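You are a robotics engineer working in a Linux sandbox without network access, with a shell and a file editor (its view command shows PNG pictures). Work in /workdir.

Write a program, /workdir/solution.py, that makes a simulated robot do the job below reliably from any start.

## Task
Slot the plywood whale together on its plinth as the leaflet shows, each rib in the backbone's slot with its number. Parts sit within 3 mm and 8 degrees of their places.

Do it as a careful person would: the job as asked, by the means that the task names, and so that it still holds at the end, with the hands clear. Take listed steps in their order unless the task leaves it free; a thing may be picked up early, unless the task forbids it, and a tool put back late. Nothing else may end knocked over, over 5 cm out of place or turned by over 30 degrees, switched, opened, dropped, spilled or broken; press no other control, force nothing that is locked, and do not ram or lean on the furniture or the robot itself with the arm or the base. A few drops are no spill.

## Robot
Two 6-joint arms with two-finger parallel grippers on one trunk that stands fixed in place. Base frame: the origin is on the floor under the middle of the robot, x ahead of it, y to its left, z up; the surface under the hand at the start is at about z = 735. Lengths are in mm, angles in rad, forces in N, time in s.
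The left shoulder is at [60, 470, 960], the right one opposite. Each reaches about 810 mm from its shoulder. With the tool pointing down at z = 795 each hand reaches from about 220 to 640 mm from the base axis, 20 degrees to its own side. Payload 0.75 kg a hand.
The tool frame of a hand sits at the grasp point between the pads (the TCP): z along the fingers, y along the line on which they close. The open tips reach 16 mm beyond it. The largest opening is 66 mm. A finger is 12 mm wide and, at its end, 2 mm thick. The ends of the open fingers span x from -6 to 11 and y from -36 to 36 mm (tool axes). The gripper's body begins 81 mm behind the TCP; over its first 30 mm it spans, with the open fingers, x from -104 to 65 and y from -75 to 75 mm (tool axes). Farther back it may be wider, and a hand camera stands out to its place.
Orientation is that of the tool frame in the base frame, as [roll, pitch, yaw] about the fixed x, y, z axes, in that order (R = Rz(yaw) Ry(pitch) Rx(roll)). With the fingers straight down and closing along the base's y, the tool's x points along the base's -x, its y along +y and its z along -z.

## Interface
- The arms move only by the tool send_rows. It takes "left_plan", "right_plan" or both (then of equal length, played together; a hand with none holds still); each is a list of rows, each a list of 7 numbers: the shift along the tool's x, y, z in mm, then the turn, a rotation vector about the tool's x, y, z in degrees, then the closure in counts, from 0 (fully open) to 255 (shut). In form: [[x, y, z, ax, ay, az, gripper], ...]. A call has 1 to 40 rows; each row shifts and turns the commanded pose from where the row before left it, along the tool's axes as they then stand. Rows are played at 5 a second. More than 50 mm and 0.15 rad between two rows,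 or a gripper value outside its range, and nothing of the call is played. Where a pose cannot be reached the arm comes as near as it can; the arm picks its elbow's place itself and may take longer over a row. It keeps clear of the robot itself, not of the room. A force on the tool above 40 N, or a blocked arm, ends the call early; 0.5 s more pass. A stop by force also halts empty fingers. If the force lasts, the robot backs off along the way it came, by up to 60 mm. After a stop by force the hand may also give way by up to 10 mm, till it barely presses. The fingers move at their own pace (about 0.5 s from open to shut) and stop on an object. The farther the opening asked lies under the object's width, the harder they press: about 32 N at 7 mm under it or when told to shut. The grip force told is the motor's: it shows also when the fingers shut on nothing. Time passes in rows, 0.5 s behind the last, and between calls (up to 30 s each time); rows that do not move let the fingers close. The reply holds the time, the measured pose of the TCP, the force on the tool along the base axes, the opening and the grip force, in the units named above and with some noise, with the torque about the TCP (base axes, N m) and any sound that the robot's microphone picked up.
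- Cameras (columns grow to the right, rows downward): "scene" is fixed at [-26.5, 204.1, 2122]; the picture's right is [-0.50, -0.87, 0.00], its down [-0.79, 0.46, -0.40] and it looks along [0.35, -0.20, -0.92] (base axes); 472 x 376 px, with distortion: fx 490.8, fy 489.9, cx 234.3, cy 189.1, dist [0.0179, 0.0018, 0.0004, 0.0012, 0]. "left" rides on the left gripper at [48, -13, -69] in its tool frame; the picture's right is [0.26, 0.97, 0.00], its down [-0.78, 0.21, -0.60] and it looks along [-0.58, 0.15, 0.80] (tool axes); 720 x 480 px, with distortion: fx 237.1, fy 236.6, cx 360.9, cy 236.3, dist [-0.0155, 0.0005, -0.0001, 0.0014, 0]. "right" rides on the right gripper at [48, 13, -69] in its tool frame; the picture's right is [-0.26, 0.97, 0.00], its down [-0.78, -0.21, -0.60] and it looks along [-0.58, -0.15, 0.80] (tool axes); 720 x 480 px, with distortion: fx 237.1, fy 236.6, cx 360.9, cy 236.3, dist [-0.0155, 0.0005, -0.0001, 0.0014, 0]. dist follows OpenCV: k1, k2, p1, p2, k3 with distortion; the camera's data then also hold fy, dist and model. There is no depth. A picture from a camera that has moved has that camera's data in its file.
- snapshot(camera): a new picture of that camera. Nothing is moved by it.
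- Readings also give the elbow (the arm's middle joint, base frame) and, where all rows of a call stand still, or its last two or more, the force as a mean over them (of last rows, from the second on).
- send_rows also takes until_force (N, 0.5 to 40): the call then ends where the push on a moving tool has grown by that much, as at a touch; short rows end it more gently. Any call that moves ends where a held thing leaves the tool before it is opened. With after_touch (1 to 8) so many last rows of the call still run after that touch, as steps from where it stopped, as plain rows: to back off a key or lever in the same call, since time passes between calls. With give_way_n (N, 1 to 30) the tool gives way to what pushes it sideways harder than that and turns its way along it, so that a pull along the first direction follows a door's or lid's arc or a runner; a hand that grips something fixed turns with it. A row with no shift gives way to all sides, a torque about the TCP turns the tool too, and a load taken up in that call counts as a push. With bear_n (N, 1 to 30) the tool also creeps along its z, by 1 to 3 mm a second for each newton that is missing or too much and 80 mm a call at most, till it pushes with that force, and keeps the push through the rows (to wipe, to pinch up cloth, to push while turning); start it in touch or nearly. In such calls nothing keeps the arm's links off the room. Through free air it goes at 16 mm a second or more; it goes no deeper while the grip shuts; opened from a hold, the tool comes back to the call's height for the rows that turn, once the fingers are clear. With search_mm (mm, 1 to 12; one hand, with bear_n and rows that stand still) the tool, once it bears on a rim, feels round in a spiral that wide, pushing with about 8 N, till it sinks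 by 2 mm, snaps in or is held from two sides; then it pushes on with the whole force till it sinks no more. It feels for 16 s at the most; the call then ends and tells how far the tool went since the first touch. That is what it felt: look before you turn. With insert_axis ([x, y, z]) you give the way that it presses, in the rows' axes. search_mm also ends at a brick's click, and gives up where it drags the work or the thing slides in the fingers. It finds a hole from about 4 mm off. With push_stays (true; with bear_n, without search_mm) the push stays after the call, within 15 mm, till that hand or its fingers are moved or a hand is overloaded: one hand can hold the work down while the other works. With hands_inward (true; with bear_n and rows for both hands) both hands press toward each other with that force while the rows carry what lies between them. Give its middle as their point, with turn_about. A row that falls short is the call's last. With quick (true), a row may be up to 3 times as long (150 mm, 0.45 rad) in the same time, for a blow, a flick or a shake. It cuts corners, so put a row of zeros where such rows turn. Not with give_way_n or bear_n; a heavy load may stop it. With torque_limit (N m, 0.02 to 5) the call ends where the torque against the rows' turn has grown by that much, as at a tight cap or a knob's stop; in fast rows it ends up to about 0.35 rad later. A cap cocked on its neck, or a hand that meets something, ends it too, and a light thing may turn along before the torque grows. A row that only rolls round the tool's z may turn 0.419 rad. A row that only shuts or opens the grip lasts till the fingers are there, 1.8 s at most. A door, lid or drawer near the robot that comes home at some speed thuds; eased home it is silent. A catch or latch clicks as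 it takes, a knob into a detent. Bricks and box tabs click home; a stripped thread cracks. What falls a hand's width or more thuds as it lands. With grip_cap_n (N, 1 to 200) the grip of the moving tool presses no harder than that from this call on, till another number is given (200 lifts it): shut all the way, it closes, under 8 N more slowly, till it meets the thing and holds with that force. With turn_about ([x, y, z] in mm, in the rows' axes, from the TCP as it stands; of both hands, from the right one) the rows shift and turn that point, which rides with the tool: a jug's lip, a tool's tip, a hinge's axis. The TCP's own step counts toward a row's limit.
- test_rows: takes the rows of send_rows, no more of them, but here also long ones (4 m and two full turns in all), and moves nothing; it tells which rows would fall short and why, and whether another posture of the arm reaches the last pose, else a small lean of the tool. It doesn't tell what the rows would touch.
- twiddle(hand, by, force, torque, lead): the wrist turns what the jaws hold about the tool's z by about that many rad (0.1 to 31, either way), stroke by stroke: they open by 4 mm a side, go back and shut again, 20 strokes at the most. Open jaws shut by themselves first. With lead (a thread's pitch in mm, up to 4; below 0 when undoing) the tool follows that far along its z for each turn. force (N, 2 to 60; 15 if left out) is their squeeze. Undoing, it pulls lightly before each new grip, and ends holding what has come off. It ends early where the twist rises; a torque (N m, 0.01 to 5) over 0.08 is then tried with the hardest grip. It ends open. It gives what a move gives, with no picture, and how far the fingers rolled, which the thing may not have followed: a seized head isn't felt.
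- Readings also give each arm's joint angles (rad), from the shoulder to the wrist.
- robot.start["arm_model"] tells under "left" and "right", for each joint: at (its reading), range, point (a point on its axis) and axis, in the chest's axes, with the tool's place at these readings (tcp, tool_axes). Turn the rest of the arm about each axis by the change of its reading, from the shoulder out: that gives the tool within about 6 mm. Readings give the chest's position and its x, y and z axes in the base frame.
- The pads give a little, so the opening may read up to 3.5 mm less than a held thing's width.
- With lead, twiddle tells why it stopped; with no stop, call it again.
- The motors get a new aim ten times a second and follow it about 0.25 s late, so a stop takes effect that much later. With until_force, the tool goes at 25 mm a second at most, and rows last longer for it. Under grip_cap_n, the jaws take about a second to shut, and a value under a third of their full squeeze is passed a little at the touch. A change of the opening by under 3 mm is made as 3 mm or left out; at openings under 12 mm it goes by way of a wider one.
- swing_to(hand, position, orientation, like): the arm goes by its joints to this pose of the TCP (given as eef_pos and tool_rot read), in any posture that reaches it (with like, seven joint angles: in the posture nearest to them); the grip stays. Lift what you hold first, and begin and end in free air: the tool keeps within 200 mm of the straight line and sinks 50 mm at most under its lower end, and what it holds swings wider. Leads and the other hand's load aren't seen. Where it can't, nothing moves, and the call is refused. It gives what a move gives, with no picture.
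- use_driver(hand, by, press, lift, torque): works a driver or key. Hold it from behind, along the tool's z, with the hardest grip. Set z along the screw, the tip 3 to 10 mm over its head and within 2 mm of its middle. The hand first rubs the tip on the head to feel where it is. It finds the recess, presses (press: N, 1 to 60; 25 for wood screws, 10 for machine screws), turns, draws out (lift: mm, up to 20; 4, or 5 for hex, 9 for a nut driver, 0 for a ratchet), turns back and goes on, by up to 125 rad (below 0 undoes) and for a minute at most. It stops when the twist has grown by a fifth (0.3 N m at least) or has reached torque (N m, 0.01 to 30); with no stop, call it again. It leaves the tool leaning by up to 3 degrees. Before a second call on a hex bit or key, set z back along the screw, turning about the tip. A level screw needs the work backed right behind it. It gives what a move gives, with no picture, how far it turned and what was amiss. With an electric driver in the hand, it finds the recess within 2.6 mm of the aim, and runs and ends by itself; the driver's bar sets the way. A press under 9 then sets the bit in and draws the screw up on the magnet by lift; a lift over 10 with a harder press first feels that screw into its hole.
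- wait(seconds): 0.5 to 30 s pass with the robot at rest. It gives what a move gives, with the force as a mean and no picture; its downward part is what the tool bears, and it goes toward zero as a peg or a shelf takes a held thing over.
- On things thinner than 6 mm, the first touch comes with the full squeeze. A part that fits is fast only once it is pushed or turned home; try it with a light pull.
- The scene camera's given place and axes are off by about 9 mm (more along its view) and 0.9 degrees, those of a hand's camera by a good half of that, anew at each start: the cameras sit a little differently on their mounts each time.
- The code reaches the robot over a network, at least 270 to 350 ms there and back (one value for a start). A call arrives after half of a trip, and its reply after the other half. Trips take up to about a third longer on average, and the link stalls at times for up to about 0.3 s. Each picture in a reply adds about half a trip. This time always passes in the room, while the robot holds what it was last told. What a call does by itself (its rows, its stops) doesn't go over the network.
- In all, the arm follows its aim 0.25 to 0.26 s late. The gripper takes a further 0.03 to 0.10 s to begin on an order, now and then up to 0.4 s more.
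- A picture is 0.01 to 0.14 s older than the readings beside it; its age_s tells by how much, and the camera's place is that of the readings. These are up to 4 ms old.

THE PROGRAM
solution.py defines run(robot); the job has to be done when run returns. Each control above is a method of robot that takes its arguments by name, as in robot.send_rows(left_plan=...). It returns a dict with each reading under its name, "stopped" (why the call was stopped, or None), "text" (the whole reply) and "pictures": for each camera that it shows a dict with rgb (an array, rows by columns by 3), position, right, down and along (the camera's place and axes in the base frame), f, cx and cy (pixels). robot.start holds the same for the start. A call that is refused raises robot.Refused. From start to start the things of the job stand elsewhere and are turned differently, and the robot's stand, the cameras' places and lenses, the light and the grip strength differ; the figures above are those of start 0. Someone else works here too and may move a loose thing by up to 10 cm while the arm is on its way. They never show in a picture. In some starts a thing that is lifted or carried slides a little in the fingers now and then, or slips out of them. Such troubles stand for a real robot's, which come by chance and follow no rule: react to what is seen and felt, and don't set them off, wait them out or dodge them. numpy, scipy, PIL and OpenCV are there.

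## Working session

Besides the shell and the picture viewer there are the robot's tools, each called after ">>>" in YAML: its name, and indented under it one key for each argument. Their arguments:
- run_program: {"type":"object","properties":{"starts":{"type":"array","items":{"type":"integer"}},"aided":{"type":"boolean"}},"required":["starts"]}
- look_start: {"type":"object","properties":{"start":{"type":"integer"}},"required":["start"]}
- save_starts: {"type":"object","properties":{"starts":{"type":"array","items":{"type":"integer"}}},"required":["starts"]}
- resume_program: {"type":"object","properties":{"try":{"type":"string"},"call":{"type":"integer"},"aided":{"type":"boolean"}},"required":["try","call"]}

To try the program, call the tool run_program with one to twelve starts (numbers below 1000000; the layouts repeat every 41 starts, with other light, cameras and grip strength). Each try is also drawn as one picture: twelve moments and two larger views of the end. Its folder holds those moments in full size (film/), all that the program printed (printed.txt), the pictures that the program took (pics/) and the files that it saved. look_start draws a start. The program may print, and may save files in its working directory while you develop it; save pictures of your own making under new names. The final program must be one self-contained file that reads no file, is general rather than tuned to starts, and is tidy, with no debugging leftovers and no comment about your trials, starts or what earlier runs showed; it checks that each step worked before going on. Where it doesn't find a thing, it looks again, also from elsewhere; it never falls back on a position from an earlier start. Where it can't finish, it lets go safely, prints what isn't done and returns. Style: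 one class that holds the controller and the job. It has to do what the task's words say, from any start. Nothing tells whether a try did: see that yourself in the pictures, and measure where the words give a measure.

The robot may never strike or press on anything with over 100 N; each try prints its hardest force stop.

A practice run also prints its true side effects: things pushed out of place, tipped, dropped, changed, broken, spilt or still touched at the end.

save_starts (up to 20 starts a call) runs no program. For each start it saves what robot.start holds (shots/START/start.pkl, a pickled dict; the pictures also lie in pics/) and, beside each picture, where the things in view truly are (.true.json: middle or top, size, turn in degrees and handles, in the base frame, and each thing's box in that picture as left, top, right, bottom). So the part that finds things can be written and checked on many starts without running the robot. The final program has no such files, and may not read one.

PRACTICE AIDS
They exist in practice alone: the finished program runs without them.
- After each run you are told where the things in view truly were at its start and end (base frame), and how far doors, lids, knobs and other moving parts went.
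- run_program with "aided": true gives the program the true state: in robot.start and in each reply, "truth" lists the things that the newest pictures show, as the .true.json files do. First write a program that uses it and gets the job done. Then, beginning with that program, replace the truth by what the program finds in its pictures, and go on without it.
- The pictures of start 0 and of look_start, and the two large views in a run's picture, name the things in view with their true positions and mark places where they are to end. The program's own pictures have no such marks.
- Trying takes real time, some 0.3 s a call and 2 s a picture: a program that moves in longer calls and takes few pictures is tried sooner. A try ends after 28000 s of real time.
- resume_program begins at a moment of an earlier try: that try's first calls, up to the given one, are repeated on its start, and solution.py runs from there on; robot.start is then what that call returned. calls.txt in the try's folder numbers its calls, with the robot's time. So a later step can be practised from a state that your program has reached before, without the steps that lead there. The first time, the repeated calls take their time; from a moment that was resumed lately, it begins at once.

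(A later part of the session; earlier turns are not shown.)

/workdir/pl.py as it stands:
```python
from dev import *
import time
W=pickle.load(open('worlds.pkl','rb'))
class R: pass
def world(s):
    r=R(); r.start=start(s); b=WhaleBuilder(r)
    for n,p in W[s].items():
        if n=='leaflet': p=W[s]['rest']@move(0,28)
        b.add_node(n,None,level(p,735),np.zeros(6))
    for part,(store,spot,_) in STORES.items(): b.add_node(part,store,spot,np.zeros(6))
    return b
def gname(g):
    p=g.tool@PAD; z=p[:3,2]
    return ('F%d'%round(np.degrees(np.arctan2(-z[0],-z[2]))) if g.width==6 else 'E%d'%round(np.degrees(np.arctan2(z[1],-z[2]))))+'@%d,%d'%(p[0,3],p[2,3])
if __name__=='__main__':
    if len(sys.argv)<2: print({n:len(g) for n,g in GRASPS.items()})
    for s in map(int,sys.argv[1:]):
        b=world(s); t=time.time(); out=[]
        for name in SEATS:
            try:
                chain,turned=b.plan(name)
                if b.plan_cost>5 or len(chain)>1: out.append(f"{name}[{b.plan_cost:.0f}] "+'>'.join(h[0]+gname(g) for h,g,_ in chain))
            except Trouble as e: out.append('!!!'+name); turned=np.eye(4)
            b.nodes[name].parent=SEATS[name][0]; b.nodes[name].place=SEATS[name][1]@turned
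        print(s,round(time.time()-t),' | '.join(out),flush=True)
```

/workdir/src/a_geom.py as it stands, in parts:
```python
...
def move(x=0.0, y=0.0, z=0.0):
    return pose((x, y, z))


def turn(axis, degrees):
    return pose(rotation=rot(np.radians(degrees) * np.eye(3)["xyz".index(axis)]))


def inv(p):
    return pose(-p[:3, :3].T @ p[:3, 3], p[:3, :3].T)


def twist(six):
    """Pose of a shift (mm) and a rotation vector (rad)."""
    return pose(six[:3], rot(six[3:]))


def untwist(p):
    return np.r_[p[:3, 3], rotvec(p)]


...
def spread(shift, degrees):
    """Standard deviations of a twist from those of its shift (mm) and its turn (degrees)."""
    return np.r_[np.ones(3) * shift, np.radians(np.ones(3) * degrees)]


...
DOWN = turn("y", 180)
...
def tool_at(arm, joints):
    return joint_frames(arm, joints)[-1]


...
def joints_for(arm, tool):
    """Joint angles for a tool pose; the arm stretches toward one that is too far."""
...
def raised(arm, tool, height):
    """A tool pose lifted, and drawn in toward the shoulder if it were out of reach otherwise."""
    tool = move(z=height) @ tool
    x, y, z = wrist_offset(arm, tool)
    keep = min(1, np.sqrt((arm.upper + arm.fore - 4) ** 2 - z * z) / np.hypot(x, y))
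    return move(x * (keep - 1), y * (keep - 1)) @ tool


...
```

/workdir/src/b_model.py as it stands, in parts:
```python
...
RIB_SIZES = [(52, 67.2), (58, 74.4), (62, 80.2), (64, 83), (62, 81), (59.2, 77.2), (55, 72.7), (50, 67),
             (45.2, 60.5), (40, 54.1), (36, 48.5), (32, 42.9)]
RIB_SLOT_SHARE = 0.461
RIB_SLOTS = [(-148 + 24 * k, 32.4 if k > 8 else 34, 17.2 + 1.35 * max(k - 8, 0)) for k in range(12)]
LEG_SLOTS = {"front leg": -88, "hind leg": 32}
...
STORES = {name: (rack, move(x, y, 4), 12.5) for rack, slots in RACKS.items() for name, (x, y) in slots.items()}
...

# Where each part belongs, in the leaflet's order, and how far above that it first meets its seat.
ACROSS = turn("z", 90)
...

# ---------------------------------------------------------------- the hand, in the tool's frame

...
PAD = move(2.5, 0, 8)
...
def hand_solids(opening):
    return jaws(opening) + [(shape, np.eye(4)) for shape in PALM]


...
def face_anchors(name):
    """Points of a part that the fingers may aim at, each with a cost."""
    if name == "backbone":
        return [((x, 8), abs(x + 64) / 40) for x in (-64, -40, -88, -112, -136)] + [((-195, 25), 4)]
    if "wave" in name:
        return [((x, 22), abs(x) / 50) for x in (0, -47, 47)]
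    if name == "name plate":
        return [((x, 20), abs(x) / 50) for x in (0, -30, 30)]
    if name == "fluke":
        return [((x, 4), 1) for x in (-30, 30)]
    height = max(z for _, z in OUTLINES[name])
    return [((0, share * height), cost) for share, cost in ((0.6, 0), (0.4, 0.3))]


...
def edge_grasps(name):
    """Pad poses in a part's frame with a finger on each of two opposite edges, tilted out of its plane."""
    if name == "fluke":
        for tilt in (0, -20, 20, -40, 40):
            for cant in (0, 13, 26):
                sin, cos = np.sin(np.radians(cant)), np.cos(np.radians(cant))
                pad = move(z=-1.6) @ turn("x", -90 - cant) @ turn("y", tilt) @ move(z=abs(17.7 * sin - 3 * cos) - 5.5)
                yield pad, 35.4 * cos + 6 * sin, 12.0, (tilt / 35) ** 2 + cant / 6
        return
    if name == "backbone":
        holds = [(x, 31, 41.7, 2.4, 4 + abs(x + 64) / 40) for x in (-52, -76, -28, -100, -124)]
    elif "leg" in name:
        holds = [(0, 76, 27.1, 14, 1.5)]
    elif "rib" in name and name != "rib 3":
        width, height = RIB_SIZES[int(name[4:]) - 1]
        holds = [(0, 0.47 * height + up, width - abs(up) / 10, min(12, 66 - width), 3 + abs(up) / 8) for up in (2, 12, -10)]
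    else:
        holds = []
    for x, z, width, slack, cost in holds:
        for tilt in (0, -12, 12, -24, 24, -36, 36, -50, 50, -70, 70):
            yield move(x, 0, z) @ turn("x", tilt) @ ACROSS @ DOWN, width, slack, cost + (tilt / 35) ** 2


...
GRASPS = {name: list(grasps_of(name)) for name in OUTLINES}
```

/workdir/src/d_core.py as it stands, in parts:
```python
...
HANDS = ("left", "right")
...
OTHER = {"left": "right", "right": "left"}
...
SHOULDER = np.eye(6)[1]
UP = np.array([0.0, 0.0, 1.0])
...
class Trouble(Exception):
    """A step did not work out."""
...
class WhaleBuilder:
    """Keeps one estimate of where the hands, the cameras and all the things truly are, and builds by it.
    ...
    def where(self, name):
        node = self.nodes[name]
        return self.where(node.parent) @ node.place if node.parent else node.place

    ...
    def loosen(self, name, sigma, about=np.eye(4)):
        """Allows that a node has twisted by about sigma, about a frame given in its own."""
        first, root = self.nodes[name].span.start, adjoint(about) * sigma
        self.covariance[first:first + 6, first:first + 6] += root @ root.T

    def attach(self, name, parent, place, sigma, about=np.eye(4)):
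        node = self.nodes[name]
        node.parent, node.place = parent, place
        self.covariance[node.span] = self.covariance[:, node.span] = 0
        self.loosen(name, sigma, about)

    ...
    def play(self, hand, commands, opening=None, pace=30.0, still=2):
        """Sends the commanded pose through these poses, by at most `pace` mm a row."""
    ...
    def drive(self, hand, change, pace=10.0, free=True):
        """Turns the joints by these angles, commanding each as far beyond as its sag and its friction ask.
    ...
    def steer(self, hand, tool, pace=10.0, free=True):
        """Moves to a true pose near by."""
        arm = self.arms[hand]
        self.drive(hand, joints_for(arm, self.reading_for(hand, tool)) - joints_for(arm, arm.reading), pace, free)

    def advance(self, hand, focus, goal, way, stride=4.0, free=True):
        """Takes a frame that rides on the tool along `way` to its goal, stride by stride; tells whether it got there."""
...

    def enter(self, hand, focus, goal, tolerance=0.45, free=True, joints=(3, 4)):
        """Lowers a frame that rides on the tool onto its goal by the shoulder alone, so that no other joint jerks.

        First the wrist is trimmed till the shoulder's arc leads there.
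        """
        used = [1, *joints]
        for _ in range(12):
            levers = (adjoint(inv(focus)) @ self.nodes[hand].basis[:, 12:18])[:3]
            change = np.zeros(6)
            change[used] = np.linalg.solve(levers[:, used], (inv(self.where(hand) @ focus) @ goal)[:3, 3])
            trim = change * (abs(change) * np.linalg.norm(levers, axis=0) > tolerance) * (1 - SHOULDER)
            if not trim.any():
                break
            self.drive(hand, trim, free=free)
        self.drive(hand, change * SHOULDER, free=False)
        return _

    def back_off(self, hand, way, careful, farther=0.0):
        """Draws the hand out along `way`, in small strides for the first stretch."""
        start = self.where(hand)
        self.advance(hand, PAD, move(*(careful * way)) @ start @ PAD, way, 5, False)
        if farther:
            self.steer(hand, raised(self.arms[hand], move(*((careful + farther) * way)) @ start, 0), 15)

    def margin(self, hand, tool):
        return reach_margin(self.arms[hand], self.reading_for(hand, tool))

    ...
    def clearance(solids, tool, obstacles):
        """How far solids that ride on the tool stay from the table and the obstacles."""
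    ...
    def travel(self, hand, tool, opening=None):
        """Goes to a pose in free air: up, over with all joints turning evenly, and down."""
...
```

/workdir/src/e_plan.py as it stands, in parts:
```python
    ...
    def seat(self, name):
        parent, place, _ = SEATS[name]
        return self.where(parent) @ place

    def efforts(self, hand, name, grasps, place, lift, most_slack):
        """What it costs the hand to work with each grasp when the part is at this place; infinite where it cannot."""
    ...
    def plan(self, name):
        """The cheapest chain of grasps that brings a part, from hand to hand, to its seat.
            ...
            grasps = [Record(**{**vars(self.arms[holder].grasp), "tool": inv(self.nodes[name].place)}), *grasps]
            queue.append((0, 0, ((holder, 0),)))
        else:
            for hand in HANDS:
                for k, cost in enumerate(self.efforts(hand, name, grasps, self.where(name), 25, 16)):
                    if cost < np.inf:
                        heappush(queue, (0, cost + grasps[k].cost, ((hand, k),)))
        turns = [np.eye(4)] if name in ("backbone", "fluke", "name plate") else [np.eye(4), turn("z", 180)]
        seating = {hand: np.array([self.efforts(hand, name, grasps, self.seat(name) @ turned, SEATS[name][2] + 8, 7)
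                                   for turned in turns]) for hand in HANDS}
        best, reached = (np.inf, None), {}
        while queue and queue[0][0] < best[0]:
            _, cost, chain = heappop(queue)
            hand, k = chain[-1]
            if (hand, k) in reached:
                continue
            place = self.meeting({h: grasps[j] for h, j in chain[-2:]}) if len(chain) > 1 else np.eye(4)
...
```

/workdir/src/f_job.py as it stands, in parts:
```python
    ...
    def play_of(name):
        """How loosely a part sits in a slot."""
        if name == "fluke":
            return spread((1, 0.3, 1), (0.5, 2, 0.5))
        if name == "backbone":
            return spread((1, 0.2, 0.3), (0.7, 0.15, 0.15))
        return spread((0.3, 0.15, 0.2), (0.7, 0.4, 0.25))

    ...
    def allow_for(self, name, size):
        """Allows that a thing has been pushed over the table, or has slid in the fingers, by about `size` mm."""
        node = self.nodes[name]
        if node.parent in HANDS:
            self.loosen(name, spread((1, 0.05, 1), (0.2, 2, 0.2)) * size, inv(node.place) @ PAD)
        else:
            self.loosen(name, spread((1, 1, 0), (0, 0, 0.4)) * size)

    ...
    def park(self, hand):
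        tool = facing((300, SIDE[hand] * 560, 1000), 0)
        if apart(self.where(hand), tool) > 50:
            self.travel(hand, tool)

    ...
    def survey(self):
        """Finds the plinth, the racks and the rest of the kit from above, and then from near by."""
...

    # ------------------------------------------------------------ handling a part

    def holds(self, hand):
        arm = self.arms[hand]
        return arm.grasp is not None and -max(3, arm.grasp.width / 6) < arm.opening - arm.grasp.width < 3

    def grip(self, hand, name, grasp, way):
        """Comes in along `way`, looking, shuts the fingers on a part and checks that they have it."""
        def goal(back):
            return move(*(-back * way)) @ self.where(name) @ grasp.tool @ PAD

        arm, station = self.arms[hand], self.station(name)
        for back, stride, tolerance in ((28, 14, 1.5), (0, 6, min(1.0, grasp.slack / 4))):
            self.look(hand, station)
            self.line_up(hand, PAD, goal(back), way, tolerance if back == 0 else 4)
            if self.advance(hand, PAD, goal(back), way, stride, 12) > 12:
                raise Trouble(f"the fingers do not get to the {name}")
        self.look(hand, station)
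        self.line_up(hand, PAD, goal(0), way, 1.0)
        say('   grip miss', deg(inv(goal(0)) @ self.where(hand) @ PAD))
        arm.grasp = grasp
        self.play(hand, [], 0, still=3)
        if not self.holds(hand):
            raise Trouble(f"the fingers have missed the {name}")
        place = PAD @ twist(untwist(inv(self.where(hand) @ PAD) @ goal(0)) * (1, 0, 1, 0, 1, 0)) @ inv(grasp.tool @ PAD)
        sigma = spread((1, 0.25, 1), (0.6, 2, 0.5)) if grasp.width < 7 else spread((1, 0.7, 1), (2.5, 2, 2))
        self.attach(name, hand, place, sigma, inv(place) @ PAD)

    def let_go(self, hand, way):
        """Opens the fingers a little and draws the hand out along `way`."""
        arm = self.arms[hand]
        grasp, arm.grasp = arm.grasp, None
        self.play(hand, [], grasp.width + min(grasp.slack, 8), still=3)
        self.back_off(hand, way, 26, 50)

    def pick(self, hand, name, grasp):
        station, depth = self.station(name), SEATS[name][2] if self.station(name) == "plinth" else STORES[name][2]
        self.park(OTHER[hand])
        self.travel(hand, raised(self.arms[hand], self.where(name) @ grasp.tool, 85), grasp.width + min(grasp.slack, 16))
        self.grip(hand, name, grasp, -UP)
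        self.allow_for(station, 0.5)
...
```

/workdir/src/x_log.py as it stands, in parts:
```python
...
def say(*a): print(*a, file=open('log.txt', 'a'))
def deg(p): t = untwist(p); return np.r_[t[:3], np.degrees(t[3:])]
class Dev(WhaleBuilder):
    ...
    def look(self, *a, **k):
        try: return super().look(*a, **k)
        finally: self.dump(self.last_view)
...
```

```bash
cd /workdir && export OMP_NUM_THREADS=1 && cp -r src old/src_$(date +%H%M) && python - <<'E'
import re
def sub(f,a,b,n=1):
    s=open(f).read(); assert s.count(a)>=1,(f,a); open(f,'w').write(s.replace(a,b) if n==0 else s.replace(a,b,n))
f='src/b_model.py'
s=open(f).read()
i,j=s.index('# Where each part belongs'),s.index('# ---------------------------------------------------------------- the hand')
s=s[:i]+'''# Where each part belongs, in the leaflet's order, and how far above that it meets the mouths of its slots.
ACROSS = turn("z", 90)
SEATS = {"name plate": ("plinth", move(60, -50, 8), (12,)),
         "teal wave": ("plinth", move(78, 46.9, 8), (12,)),
         "blue wave": ("plinth", move(-78, 46.9, 8), (12,)),
         **{leg: ("plinth", move(x, 0, 8) @ ACROSS, (12,)) for leg, x in LEG_SLOTS.items()},
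         "backbone": ("plinth", move(z=71.8), (22, 8)),
         **{f"rib {k + 1}": ("backbone", move(x, 0, end - RIB_SLOT_SHARE * size[1]) @ ACROSS,
                             (edge - end + RIB_SLOT_SHARE * size[1], edge - end))
            for k, ((x, edge, end), size) in enumerate(zip(RIB_SLOTS, RIB_SIZES))},
         "fluke": ("backbone", move(190, 0, 55.1) @ turn("z", -90) @ turn("x", -90), (14,)),
         "spout": ("backbone", move(-188.1, 0, 32) @ ACROSS, (30, 15))}


'''+s[j:]
open(f,'w').write(s)
sub(f,'''        return [((x, 8), abs(x + 64) / 40) for x in (-64, -40, -88, -112, -136)] + [((-195, 25), 4)]''',
'''        return [((x, 8), ((x + 64) / 25) ** 2) for x in (-64, -40, -88, -16, -112, -136)]''')
sub(f,'''for x in (0, -47, 47)]''','''for x in (0, -47, 47, -60, 60)]''')
sub(f,'''        holds = [(x, 31, 41.7, 2.4, 4 + abs(x + 64) / 40) for x in (-52, -76, -28, -100, -124)]
    elif "leg" in name:''','''        for x in (-52, -76, -28, -100):
            for tilt in (-25, 25, -38, 38, -50, 50, -62, 62):
                pad = move(x, 0, 25) @ turn("x", tilt) @ move(z=6.7) @ ACROSS @ DOWN
                yield pad, 41.7, 3.0, 3 + ((x + 64) / 25) ** 2 + (tilt / 45) ** 2
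        return
    if "leg" in name:''')
f='src/e_plan.py'
sub(f,'SEATS[name][2] + 8','SEATS[name][2][0] + 8')
f='src/d_core.py'
sub(f,'''    def enter(self, hand, focus, goal, tolerance=0.45, free=True, joints=(3, 4)):
        """Lowers a frame that rides on the tool onto its goal by the shoulder alone, so that no other joint jerks.

        First the wrist is trimmed till the shoulder's arc leads there.
        """
        used = [1, *joints]
''','''    def enter(self, hand, focus, goal, beyond=0.0, free=True):
        """Lowers a frame that rides on the tool through its goal by the shoulder alone, so that no other joint jerks.

        First the wrist is trimmed till the shoulder's arc leads there.
        """
        used = [1, 3, 4]
''')
sub(f,'> tolerance) * (1 - SHOULDER)','> 0.45) * (1 - SHOULDER)')
sub(f,'''        self.drive(hand, change * SHOULDER, free=False)
        return _
''','''        self.drive(hand, (change + beyond / np.linalg.norm(levers[:, 1])) * SHOULDER, free=False)

    def relax(self, hand):
        """Takes back what the arm presses with."""
        arm = self.arms[hand]
        self.play(hand, [tool_at(arm, joints_for(arm, arm.reading) - arm.sag)], pace=10)
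''')
E
python - <<'E'
s=open('/workdir/src/f_job.py').read()
i=s.index('    # ------------------------------------------------------------ handling a part')
s=s[:i]+'''    # ------------------------------------------------------------ handling a part

    def holds(self, hand):
        arm = self.arms[hand]
        return arm.grasp is not None and -max(3, arm.grasp.width / 6) < arm.opening - arm.grasp.width < 3

    def roomy_opening(self, hand, name, grasp, tool):
        """An opening that leaves the fingers about as far from a part as from its neighbours."""
        obstacles = self.obstacles(hand, [name])
        extras = [extra for extra in (18, 14, 11, 8) if extra <= grasp.slack
                  and self.clearance(hand_solids(grasp.width + extra), tool, obstacles) > extra / 3]
        return grasp.width + max(extras, default=min(grasp.slack, 7))

    def grip(self, hand, name, grasp, way):
        """Comes in along `way`, looking, and shuts the fingers on a part; checks that they have it."""
        def goal(back):
            return move(*(-back * way)) @ self.where(name) @ grasp.tool @ PAD

        arm, station = self.arms[hand], self.station(name)
        tight = grasp.slack < 8 and way[2] == -1
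        for back, stride in ((30, 15), (17, 7), (0, 4) if tight else (5, 6)):
            self.look(hand, station)
            if not back:
                self.enter(hand, PAD, goal(10), 2)
            if not self.advance(hand, PAD, goal(back), way, stride, back > 10):
                raise Trouble(f"the fingers do not get to the {name}")
        if not tight:
            self.look(hand, station)
            if way[2] == -1:
                self.enter(hand, PAD, goal(0))
            else:
                self.advance(hand, PAD, goal(0), way, 3)
        say('   grip miss', deg(inv(goal(0)) @ self.where(hand) @ PAD))
        arm.grasp = grasp
        self.play(hand, [], 0, still=3)
        if not self.holds(hand):
            raise Trouble(f"the fingers have missed the {name}")
        place = PAD @ twist(untwist(inv(self.where(hand) @ PAD) @ goal(0)) * (1, 0, 1, 0, 1, 0)) @ inv(grasp.tool @ PAD)
        sigma = spread((1, 0.25, 1), (0.6, 2, 0.5)) if grasp.width < 7 else spread((1, 0.7, 1), (2.5, 2, 2))
        self.attach(name, hand, place, sigma, inv(place) @ PAD)

    def let_go(self, hand, name, way):
        """Opens the fingers and draws the hand out along `way`."""
        arm = self.arms[hand]
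        grasp, arm.grasp = arm.grasp, None
        self.relax(hand)
        self.play(hand, [], self.roomy_opening(hand, name, grasp, self.where(hand)), still=3)
        self.back_off(hand, way, 26, 45)

    def reach_for(self, hand, name, grasp):
        tool = self.where(name) @ grasp.tool
        self.park(OTHER[hand])
        self.travel(hand, raised(self.arms[hand], tool, 85), self.roomy_opening(hand, name, grasp, tool))
        self.grip(hand, name, grasp, -UP)

    def pick(self, hand, name, grasp):
        station = self.station(name)
        self.reach_for(hand, name, grasp)
        self.allow_for(station, 0.5)
        self.relax(hand)
        self.back_off(hand, UP, 8 + (SEATS[name][2][0] if station == "plinth" else STORES[name][2]), 50)
        self.check_load(hand, name, station)

    def check_load(self, hand, name, *stations):
        if not self.holds(hand):
            raise Trouble(f"the {name} has slipped out of the fingers")
        self.look(hand, *stations)
        say('   in hand', deg(inv(PAD) @ self.nodes[name].place @ self.arms[hand].grasp.tool @ PAD))

    def hand_over(self, hand, name, grasp, place):
        """Passes a part to this hand from the other, at a place in the air."""
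        giver = OTHER[hand]
        self.park(hand)
        self.travel(giver, place @ inv(self.nodes[name].place))
        self.check_load(giver, name)
        tool = self.where(name) @ grasp.tool
        self.travel(hand, tool @ move(z=-60), grasp.width + min(grasp.slack, 12))
        self.grip(hand, name, grasp, tool[:3, 2])
        self.let_go(giver, name, -self.where(giver)[:3, 2])
        self.park(giver)
        self.allow_for(name, 1)
        self.check_load(hand, name)

    def touched(self, name):
        """Allows for what a part in the fingers, and the work that it has met, may have given."""
        self.allow_for(name, 0.6)
        self.allow_for("plinth", 0.4)
        for member in ("backbone", *LEG_SLOTS):
            if self.nodes[member].parent == "plinth" and name not in ("name plate", *LEG_SLOTS) and "wave" not in name:
                self.loosen(member, self.play_of(member))

    def lower(self, hand, name, turned):
        """Takes a held part through the mouths of its slots to just over its seat; tells whether it got there."""
        def goal(height):
            return move(z=height) @ self.seat(name) @ turned

        def down_to(height, stride, free=False):
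            return self.advance(hand, self.nodes[name].place, goal(height), -UP, stride, free)

        def height_now():
            return self.where(name)[2, 3] - goal(0)[2, 3]

        gates = SEATS[name][2]
        for gate in gates:
            first = gate == gates[0]
            if not down_to(gate + 5, 6 if first else 4, first):
                return False
            self.check_load(hand, name, "plinth")
            say('   hover miss', deg(inv(goal(gate + 5)) @ self.where(name)))
            mouth = inv(self.where(name)) @ move(z=gates[0] - gate) @ self.where(name)
            self.enter(hand, self.nodes[name].place @ mouth, goal(gate - 1) @ mouth, 1.5, first)
            say('   entered miss', deg(inv(goal(gate - 2.5)) @ self.where(name)))
            entered = down_to(max(gate - 8, 1), 3)
            self.touched(name)
            self.check_load(hand, name, "plinth")
            say('   inside miss', entered, deg(inv(goal(max(gate - 8, 1))) @ self.where(name)))
            if not entered or height_now() > gate - 3:
                return False
        down_to(0.3, 3.5)
        self.touched(name)
        self.check_load(hand, name, "plinth")
        say('   seated', deg(inv(goal(0)) @ self.where(name)))
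        return height_now() < 4

    def set_in(self, hand, name, turned):
        """Lowers a part into its seat, anew each time that it catches, and lets go."""
        def goal(height):
            return move(z=height) @ self.seat(name) @ turned

        arm, (parent, spot, gates) = self.arms[hand], SEATS[name]
        self.park(OTHER[hand])
        self.travel(hand, raised(arm, goal(gates[0]) @ inv(self.nodes[name].place), 70))
        for _ in range(5):
            self.check_load(hand, name, "plinth")
            self.advance(hand, self.nodes[name].place, goal(gates[0] + 18), -UP, 14)
            self.check_load(hand, name, "plinth")
            if self.lower(hand, name, turned):
                break
            self.relax(hand)
            self.back_off(hand, UP, goal(gates[0] + 8)[2, 3] - self.where(name)[2, 3], 20)
            self.touched(name)
        else:
            raise Trouble(f"the {name} does not go into its seat")
        self.attach(name, parent, spot @ turned, self.play_of(name) * 2)
        self.let_go(hand, name, UP)
        self.loosen(name, spread((0, 0, 2), (0, 1.5, 0)))
        self.look(hand, "plinth")
        say('   placed', deg(inv(spot @ turned) @ self.nodes[name].place), 'backbone', deg(inv(self.seat('backbone')) @ self.where('backbone')))

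    def draw_in_plinth(self):
        """Slides the plinth a little toward the robot, by the name plate that stands in it."""
        name = "name plate"
        place = self.nodes[name].place
        costs = {hand: self.efforts(hand, name, GRASPS[name], self.where(name), 0, 8) for hand in HANDS}
        _, hand, k = min((cost + grasp.cost, hand, k) for hand in HANDS
                         for k, (cost, grasp) in enumerate(zip(costs[hand], GRASPS[name])))
        self.reach_for(hand, name, GRASPS[name][k])
        self.attach(name, "plinth", place, self.play_of(name))
        start, inward = self.where(hand), -self.where("plinth")[:3, 1]
        for stride in range(1, 6):
            self.steer(hand, move(*(inward * 5 * stride)) @ start, free=False)
        self.relax(hand)
        self.nodes["plinth"].place = move(*(self.where(hand) - start)[:2, 3]) @ self.where("plinth")
        self.allow_for("plinth", 5)
        self.let_go(hand, name, UP)
        self.look(hand, "plinth")

    def install(self, name):
        try:
            chain, turned = self.plan(name)
        except Trouble:
            self.draw_in_plinth()
            chain, turned = self.plan(name)
        say('=====', name, [(h, deg(g.tool @ PAD), g.width) for h, g, _ in chain])
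        if self.nodes[name].parent not in HANDS:
            self.pick(chain[0][0], name, chain[0][1])
        for hand, grasp, place in chain[1:]:
            self.hand_over(hand, name, grasp, place)
        self.set_in(chain[-1][0], name, turned)

    def build(self):
        self.survey()
        for name in SEATS:
            self.install(name)
        for hand in HANDS:
            self.park(hand)


def run(robot):
    WhaleBuilder(robot).build()
'''
open('/workdir/src/f_job.py','w').write(s)
E
cd /workdir; ./build.sh src/x_log.py; (python pl.py 0 2 3 4 5 7 > /tmp/a.txt &  python pl.py 8 12 13 17 19 > /tmp/b.txt; wait); cat /tmp/a.txt /tmp/b.txt
```

```text
0 31 backbone[7] rE38@-52,30 | rib 9[5] rE0@0,30 | rib 10[5] rE0@0,27 | rib 11[6] rE0@0,24 | rib 12[6] rE0@0,32
2 29 blue wave[6] lF-15@-48,27 | backbone[8] rE38@-28,30 | rib 9[5] rE0@0,30 | rib 10[5] rE-12@0,27 | rib 11[6] rF-45@-9,29 | rib 12[6] rE-12@0,32
3 25 blue wave[6] lF15@48,27 | !!!backbone | rib 9[5] rE12@0,30 | rib 10[6] rE-12@0,27 | rib 11[6] rF45@9,29 | rib 12[6] rE12@0,32
4 49 !!!teal wave | blue wave[5] lF0@-47,26 | hind leg[8] rE50@0,76 | backbone[10] lE38@-100,30 | rib 7[8] rF60@15,52 | rib 8[6] rF45@13,53 | rib 9[9] rF30@13,47 | rib 10[6] rF45@11,32 | rib 11[6] rF45@9,29 | rib 12[7] rE24@0,32
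5 23 teal wave[9] rF45@50,25 | hind leg[7] rE36@0,76 | backbone[9] lE50@-76,29 | rib 7[35] rE12@0,46>lF105@17,24>rF-45@-13,57 | rib 8[15] rE36@0,43 | rib 9[6] rF30@11,44 | rib 10[6] rF45@11,32 | rib 11[7] rF45@9,29 | rib 12[8] rE-12@0,32
7 34 name plate[6] rF45@37,27 | teal wave[18] rF-30@-2,25>lF45@48,23 | hind leg[37] rE50@0,76>lF-75@-13,38>rF45@13,47>lF-30@-10,69 | backbone[11] lE25@-100,31 | rib 4[6] lE24@0,41 | rib 5[6] lE12@0,40 | rib 7[14] rF30@14,55>lF-45@-13,57 | rib 8[45] rE24@0,43>lF-105@-15,22>rF45@11,51>lF-30@-13,50 | rib 9[17] rF45@14,38>lF-30@-13,47 | rib 10[15] rF15@5,42>lF-60@-11,28 | rib 11[14] rF60@12,26 | rib 12[10] rF45@10,27
8 34 blue wave[5] lF15@48,27 | rib 9[5] rE-12@0,30 | rib 10[5] rE-12@0,27 | rib 11[6] rF45@9,29 | rib 12[6] rE-12@0,32 | fluke[9] rE64@0,-1
12 28 teal wave[7] rF30@49,25 | backbone[7] lE38@-76,30 | rib 4[7] lE24@0,51 | rib 5[7] lE24@0,50 | rib 7[44] rE24@0,46>lF105@17,24>rF-45@-18,47>lF30@9,60 | rib 8[12] rE36@0,43 | rib 9[10] rE36@0,40 | rib 10[6] rF45@11,32 | rib 11[7] rF45@9,29 | rib 12[7] rE12@0,32
13 30 blue wave[7] lF15@48,27 | backbone[9] rE50@-28,29 | rib 9[5] rE-12@0,30 | rib 10[5] rE-12@0,27 | rib 11[6] rE0@0,24 | rib 12[9] rF45@10,27
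17 70 !!!teal wave | hind leg[40] rE36@0,76>lF-105@-12,48>rF45@13,47>lF-30@-10,69 | backbone[8] lE50@-76,29 | rib 7[44] rE24@0,46>lF-105@-17,24>rF45@18,47>lF-30@-10,60 | rib 8[45] rE24@0,43>lF-105@-15,22>rF45@11,51>lF-30@-13,50 | rib 9[20] rF30@11,44>lF-60@-14,44 | rib 10[15] rF15@5,42>lF-60@-11,28 | rib 11[19] rF15@5,41>lF-60@-12,26 | rib 12[10] rF45@10,27
19 28 backbone[8] lE38@-76,30 | rib 9[5] rE0@0,30 | rib 10[5] rE0@0,27 | rib 11[6] rE0@0,24 | rib 12[6] rE0@0,32
```

```bash
cd /workdir && export OMP_NUM_THREADS=1 && cat > t.py <<'E'
from pl import *
for s in (3,):
    b=world(s); name='backbone'
    for n in SEATS:
        if n=='backbone': break
        b.nodes[n].parent=SEATS[n][0]; b.nodes[n].place=SEATS[n][1]
    g=GRASPS[name]
    for h in HANDS:
        ob=b.obstacles(h,[name,OTHER[h]])
        for pl in (b.where(name), b.seat(name)):
            out=[]
            for x in g:
                t=pl@x.tool; m=min(b.margin(h,t),b.margin(h,move(z=25)@t))
                if m>-25 and x.width>7: out.append(f"{gname(x)}:{m:.0f}/{b.clearance(hand_solids(x.width+3),t,ob):.0f}")
            print(h,out)
E
python t.py
```

```text
left ['E38@-52,30:-24/16', 'E38@-52,30:-23/23', 'E50@-52,29:-21/1', 'E50@-52,29:-18/4', 'E62@-52,28:-12/-11', 'E62@-52,28:-12/-13', 'E38@-76,30:-23/6', 'E38@-76,30:-23/4', 'E50@-76,29:-3/1', 'E50@-76,29:-3/4', 'E62@-76,28:-2/-11', 'E62@-76,28:-2/-13', 'E25@-100,31:-24/7', 'E25@-100,31:-21/-0', 'E38@-100,30:-2/-0', 'E38@-100,30:-1/-17', 'E50@-100,29:6/-8', 'E50@-100,29:6/-18', 'E62@-100,28:5/-11', 'E62@-100,28:5/-16']
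left ['E25@-52,31:38/7', 'E25@-52,31:39/6', 'E38@-52,30:39/6', 'E38@-52,30:38/5', 'E50@-52,29:33/4', 'E50@-52,29:33/4', 'E62@-52,28:42/3', 'E62@-52,28:42/3', 'E25@-76,31:44/7', 'E25@-76,31:45/7', 'E38@-76,30:33/7', 'E38@-76,30:33/7', 'E50@-76,29:29/7', 'E50@-76,29:29/7', 'E62@-76,28:40/7', 'E62@-76,28:41/7', 'E25@-28,31:32/28', 'E25@-28,31:33/28', 'E38@-28,30:40/27', 'E38@-28,30:40/27', 'E50@-28,29:37/26', 'E50@-28,29:37/26', 'E62@-28,28:38/25', 'E62@-28,28:37/25', 'E25@-100,31:49/7', 'E25@-100,31:48/7', 'E38@-100,30:28/7', 'E38@-100,30:28/7', 'E50@-100,29:25/7', 'E50@-100,29:25/7', 'E62@-100,28:38/7', 'E62@-100,28:39/6']
right []
right ['E38@-52,30:-22/6', 'E38@-52,30:-20/5', 'E50@-52,29:-19/4', 'E50@-52,29:-20/4', 'E62@-52,28:-15/3', 'E62@-52,28:-15/3', 'E25@-28,31:-19/28', 'E25@-28,31:-17/28', 'E38@-28,30:1/27', 'E38@-28,30:2/27', 'E50@-28,29:6/26', 'E50@-28,29:6/26', 'E62@-28,28:4/25', 'E62@-28,28:3/25']
```

>>> run_program:
  starts: [8,0,2]

```text
start 8: the program ran to its end; ended at 2358 s after 1338 calls; force stops 0; side effects: whale spine is still touched; whale rib is still touched; picture: runs/018_start8/film.png
truly, at the start (base frame, mm): slotted plinth middle [378.0, 19.0, 745.0], turned -84.0 degrees; plywood leg middle [543.0, 434.0, 782.0], turned -89.0 degrees; plywood leg middle [553.0, -313.0, 782.0], turned -84.0 degrees; blue wave middle [273.0, 429.0, 757.0], turned -89.0 degrees; teal wave middle [338.0, -335.0, 757.0], turned -84.0 degrees; black name plate middle [284.0, -340.0, 756.0], turned -84.0 degrees; beige rib middle [328.0, 384.0, 772.0], turned -89.0 degrees; blue rib middle [382.0, 385.0, 776.0], turned -89.0 degrees; white flipper rib middle [435.0, 432.0, 779.0], turned -89.0 degrees; beige rib middle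 [490.0, 387.0, 780.0], turned -89.0 degrees; blue rib middle [488.0, 479.0, 779.0], turned -89.0 degrees; white rib middle [380.0, 477.0, 778.0], turned -89.0 degrees; beige rib middle [504.0, -364.0, 775.0], turned -84.0 degrees; blue rib middle [494.0, -273.0, 772.0], turned -84.0 degrees; white rib middle [440.0, -278.0, 769.0], turned -84.0 degrees; beige rib middle [396.0, -375.0, 766.0], turned -84.0 degrees
truly, at the end (base frame, mm): slotted plinth middle [379.0, 19.0, 745.0], turned -84.0 degrees; plywood leg middle [367.0, 110.0, 792.0], turned -174.0 degrees; plywood leg middle [382.0, -9.0, 786.0], turned -174.0 degrees; blue wave middle [417.0, 101.0, 761.0], turned 96.0 degrees; teal wave middle [433.0, -54.0, 761.0], turned 96.0 degrees; black name plate middle [335.0, -46.0, 760.0], turned -84.0 degrees; beige rib middle [358.0, 171.0, 837.0], turned -172.0 degrees; blue rib middle [361.0, 147.0, 836.0], turned 8.0 degrees; white flipper rib middle [365.0, 123.0, 835.0], turned 9.0 degrees; beige rib middle [368.0, 100.0, 833.0], turned 9.0 degrees; blue rib middle [371.0, 76.0, 832.0], turned 8.0 degrees; white rib middle [375.0, 52.0, 830.0], turned 8.0 degrees; beige rib middle [378.0, 28.0, 829.0], turned -172.0 degrees; blue rib middle [381.0, 5.0, 827.0], turned -172.0 degrees; white rib middle [385.0, -19.0, 826.0], turned -172.0 degrees; beige rib middle [388.0, -43.0, 825.0], turned -172.0 degrees
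EXC Lost('plinth')

start 0: the program ran to its end; ended at 2464 s after 1473 calls; force stops 0; side effects: none; picture: runs/018_start0/film.png
truly, at the start (base frame, mm): slotted plinth middle [418.0, -26.0, 745.0], turned -85.0 degrees; plywood leg middle [662.0, 349.0, 782.0], turned -100.0 degrees; plywood leg middle [617.0, -382.0, 782.0], turned -86.0 degrees; blue wave middle [396.0, 398.0, 757.0], turned -100.0 degrees; teal wave middle [402.0, -397.0, 757.0], turned -86.0 degrees; black name plate middle [348.0, -401.0, 756.0], turned -86.0 degrees; beige rib middle [441.0, 343.0, 772.0], turned -100.0 degrees; blue rib middle [494.0, 333.0, 776.0], turned -100.0 degrees; white flipper rib middle [556.0, 369.0, 779.0], turned -100.0 degrees; beige rib middle [600.0, 314.0, 780.0], turned -100.0 degrees; blue rib middle [617.0, 404.0, 779.0], turned -100.0 degrees; white rib middle [511.0, 424.0, 778.0], turned -100.0 degrees; beige rib middle [566.0, -432.0, 775.0], turned -86.0 degrees; blue rib middle [560.0, -340.0, 772.0], turned -86.0 degrees; white rib middle [506.0, -344.0, 769.0], turned -86.0 degrees; beige rib middle [459.0, -439.0, 766.0], turned -86.0 degrees
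truly, at the end (base frame, mm): slotted plinth middle [418.0, -26.0, 745.0], turned -85.0 degrees; plywood leg middle [410.0, 62.0, 786.0], turned -175.0 degrees; plywood leg middle [420.0, -58.0, 786.0], turned -175.0 degrees; blue wave middle [458.0, 56.0, 761.0], turned -85.0 degrees; teal wave middle [471.0, -99.0, 761.0], turned 95.0 degrees; black name plate middle [373.0, -90.0, 760.0], turned -85.0 degrees; beige rib middle [406.0, 122.0, 826.0], turned -175.0 degrees; blue rib middle [407.0, 98.0, 827.0], turned -175.0 degrees; white flipper rib middle [409.0, 74.0, 827.0], turned 5.0 degrees; beige rib middle [412.0, 50.0, 827.0], turned -175.0 degrees; blue rib middle [413.0, 26.0, 827.0], turned -175.0 degrees; white rib middle [416.0, 2.0, 827.0], turned -176.0 degrees; beige rib middle [417.0, -22.0, 827.0], turned -175.0 degrees; blue rib middle [419.0, -46.0, 826.0], turned -175.0 degrees; white rib middle [421.0, -70.0, 826.0], turned -175.0 degrees; beige rib middle [423.0, -94.0, 827.0], turned -175.0 degrees

start 2: the program ran to its end; ended at 2096 s after 1226 calls; force stops 0; side effects: whale spine is still touched; whale rib is still touched; picture: runs/018_start2/film.png
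truly, at the start (base frame, mm): slotted plinth middle [452.0, -46.0, 745.0], turned -92.0 degrees; plywood leg middle [558.0, 333.0, 782.0], turned -105.0 degrees; plywood leg middle [584.0, -384.0, 782.0], turned -77.0 degrees; blue wave middle [297.0, 404.0, 757.0], turned -105.0 degrees; teal wave middle [374.0, -431.0, 757.0], turned -77.0 degrees; black name plate middle [321.0, -443.0, 756.0], turned -77.0 degrees; beige rib middle [337.0, 345.0, 772.0], turned -105.0 degrees; blue rib middle [389.0, 331.0, 776.0], turned -105.0 degrees; white flipper rib middle [454.0, 361.0, 779.0], turned -105.0 degrees; beige rib middle [494.0, 302.0, 780.0], turned -105.0 degrees; blue rib middle [518.0, 391.0, 779.0], turned -105.0 degrees; white rib middle [414.0, 420.0, 778.0], turned -105.0 degrees; beige rib middle [542.0, -441.0, 775.0], turned -77.0 degrees; blue rib middle [522.0, -351.0, 772.0], turned -77.0 degrees; white rib middle [469.0, -363.0, 769.0], turned -77.0 degrees; beige rib middle [436.0, -464.0, 766.0], turned -77.0 degrees
truly, at the end (base frame, mm): slotted plinth middle [452.0, -46.0, 745.0], turned -92.0 degrees; plywood leg middle [453.0, 48.0, 797.0], turned 0.0 degrees; plywood leg middle [451.0, -75.0, 786.0], turned -2.0 degrees; blue wave middle [501.0, 30.0, 761.0], turned -92.0 degrees; teal wave middle [496.0, -126.0, 761.0], turned 88.0 degrees; black name plate middle [400.0, -104.0, 760.0], turned -92.0 degrees; beige rib middle [452.0, 110.0, 846.0], turned 180.0 degrees; blue rib middle [452.0, 86.0, 845.0], turned 180.0 degrees; white flipper rib middle [452.0, 62.0, 844.0], turned 0.0 degrees; beige rib middle [451.0, 38.0, 842.0], turned 0.0 degrees; blue rib middle [452.0, 14.0, 841.0], turned 180.0 degrees; white rib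 middle [452.0, -10.0, 839.0], turned 0.0 degrees; beige rib middle [452.0, -34.0, 837.0], turned 1.0 degrees; blue rib middle [452.0, -58.0, 836.0], turned 180.0 degrees; white rib middle [452.0, -82.0, 834.0], turned 180.0 degrees; beige rib middle [452.0, -106.0, 833.0], turned 180.0 degrees
EXC Lost('plinth')
```

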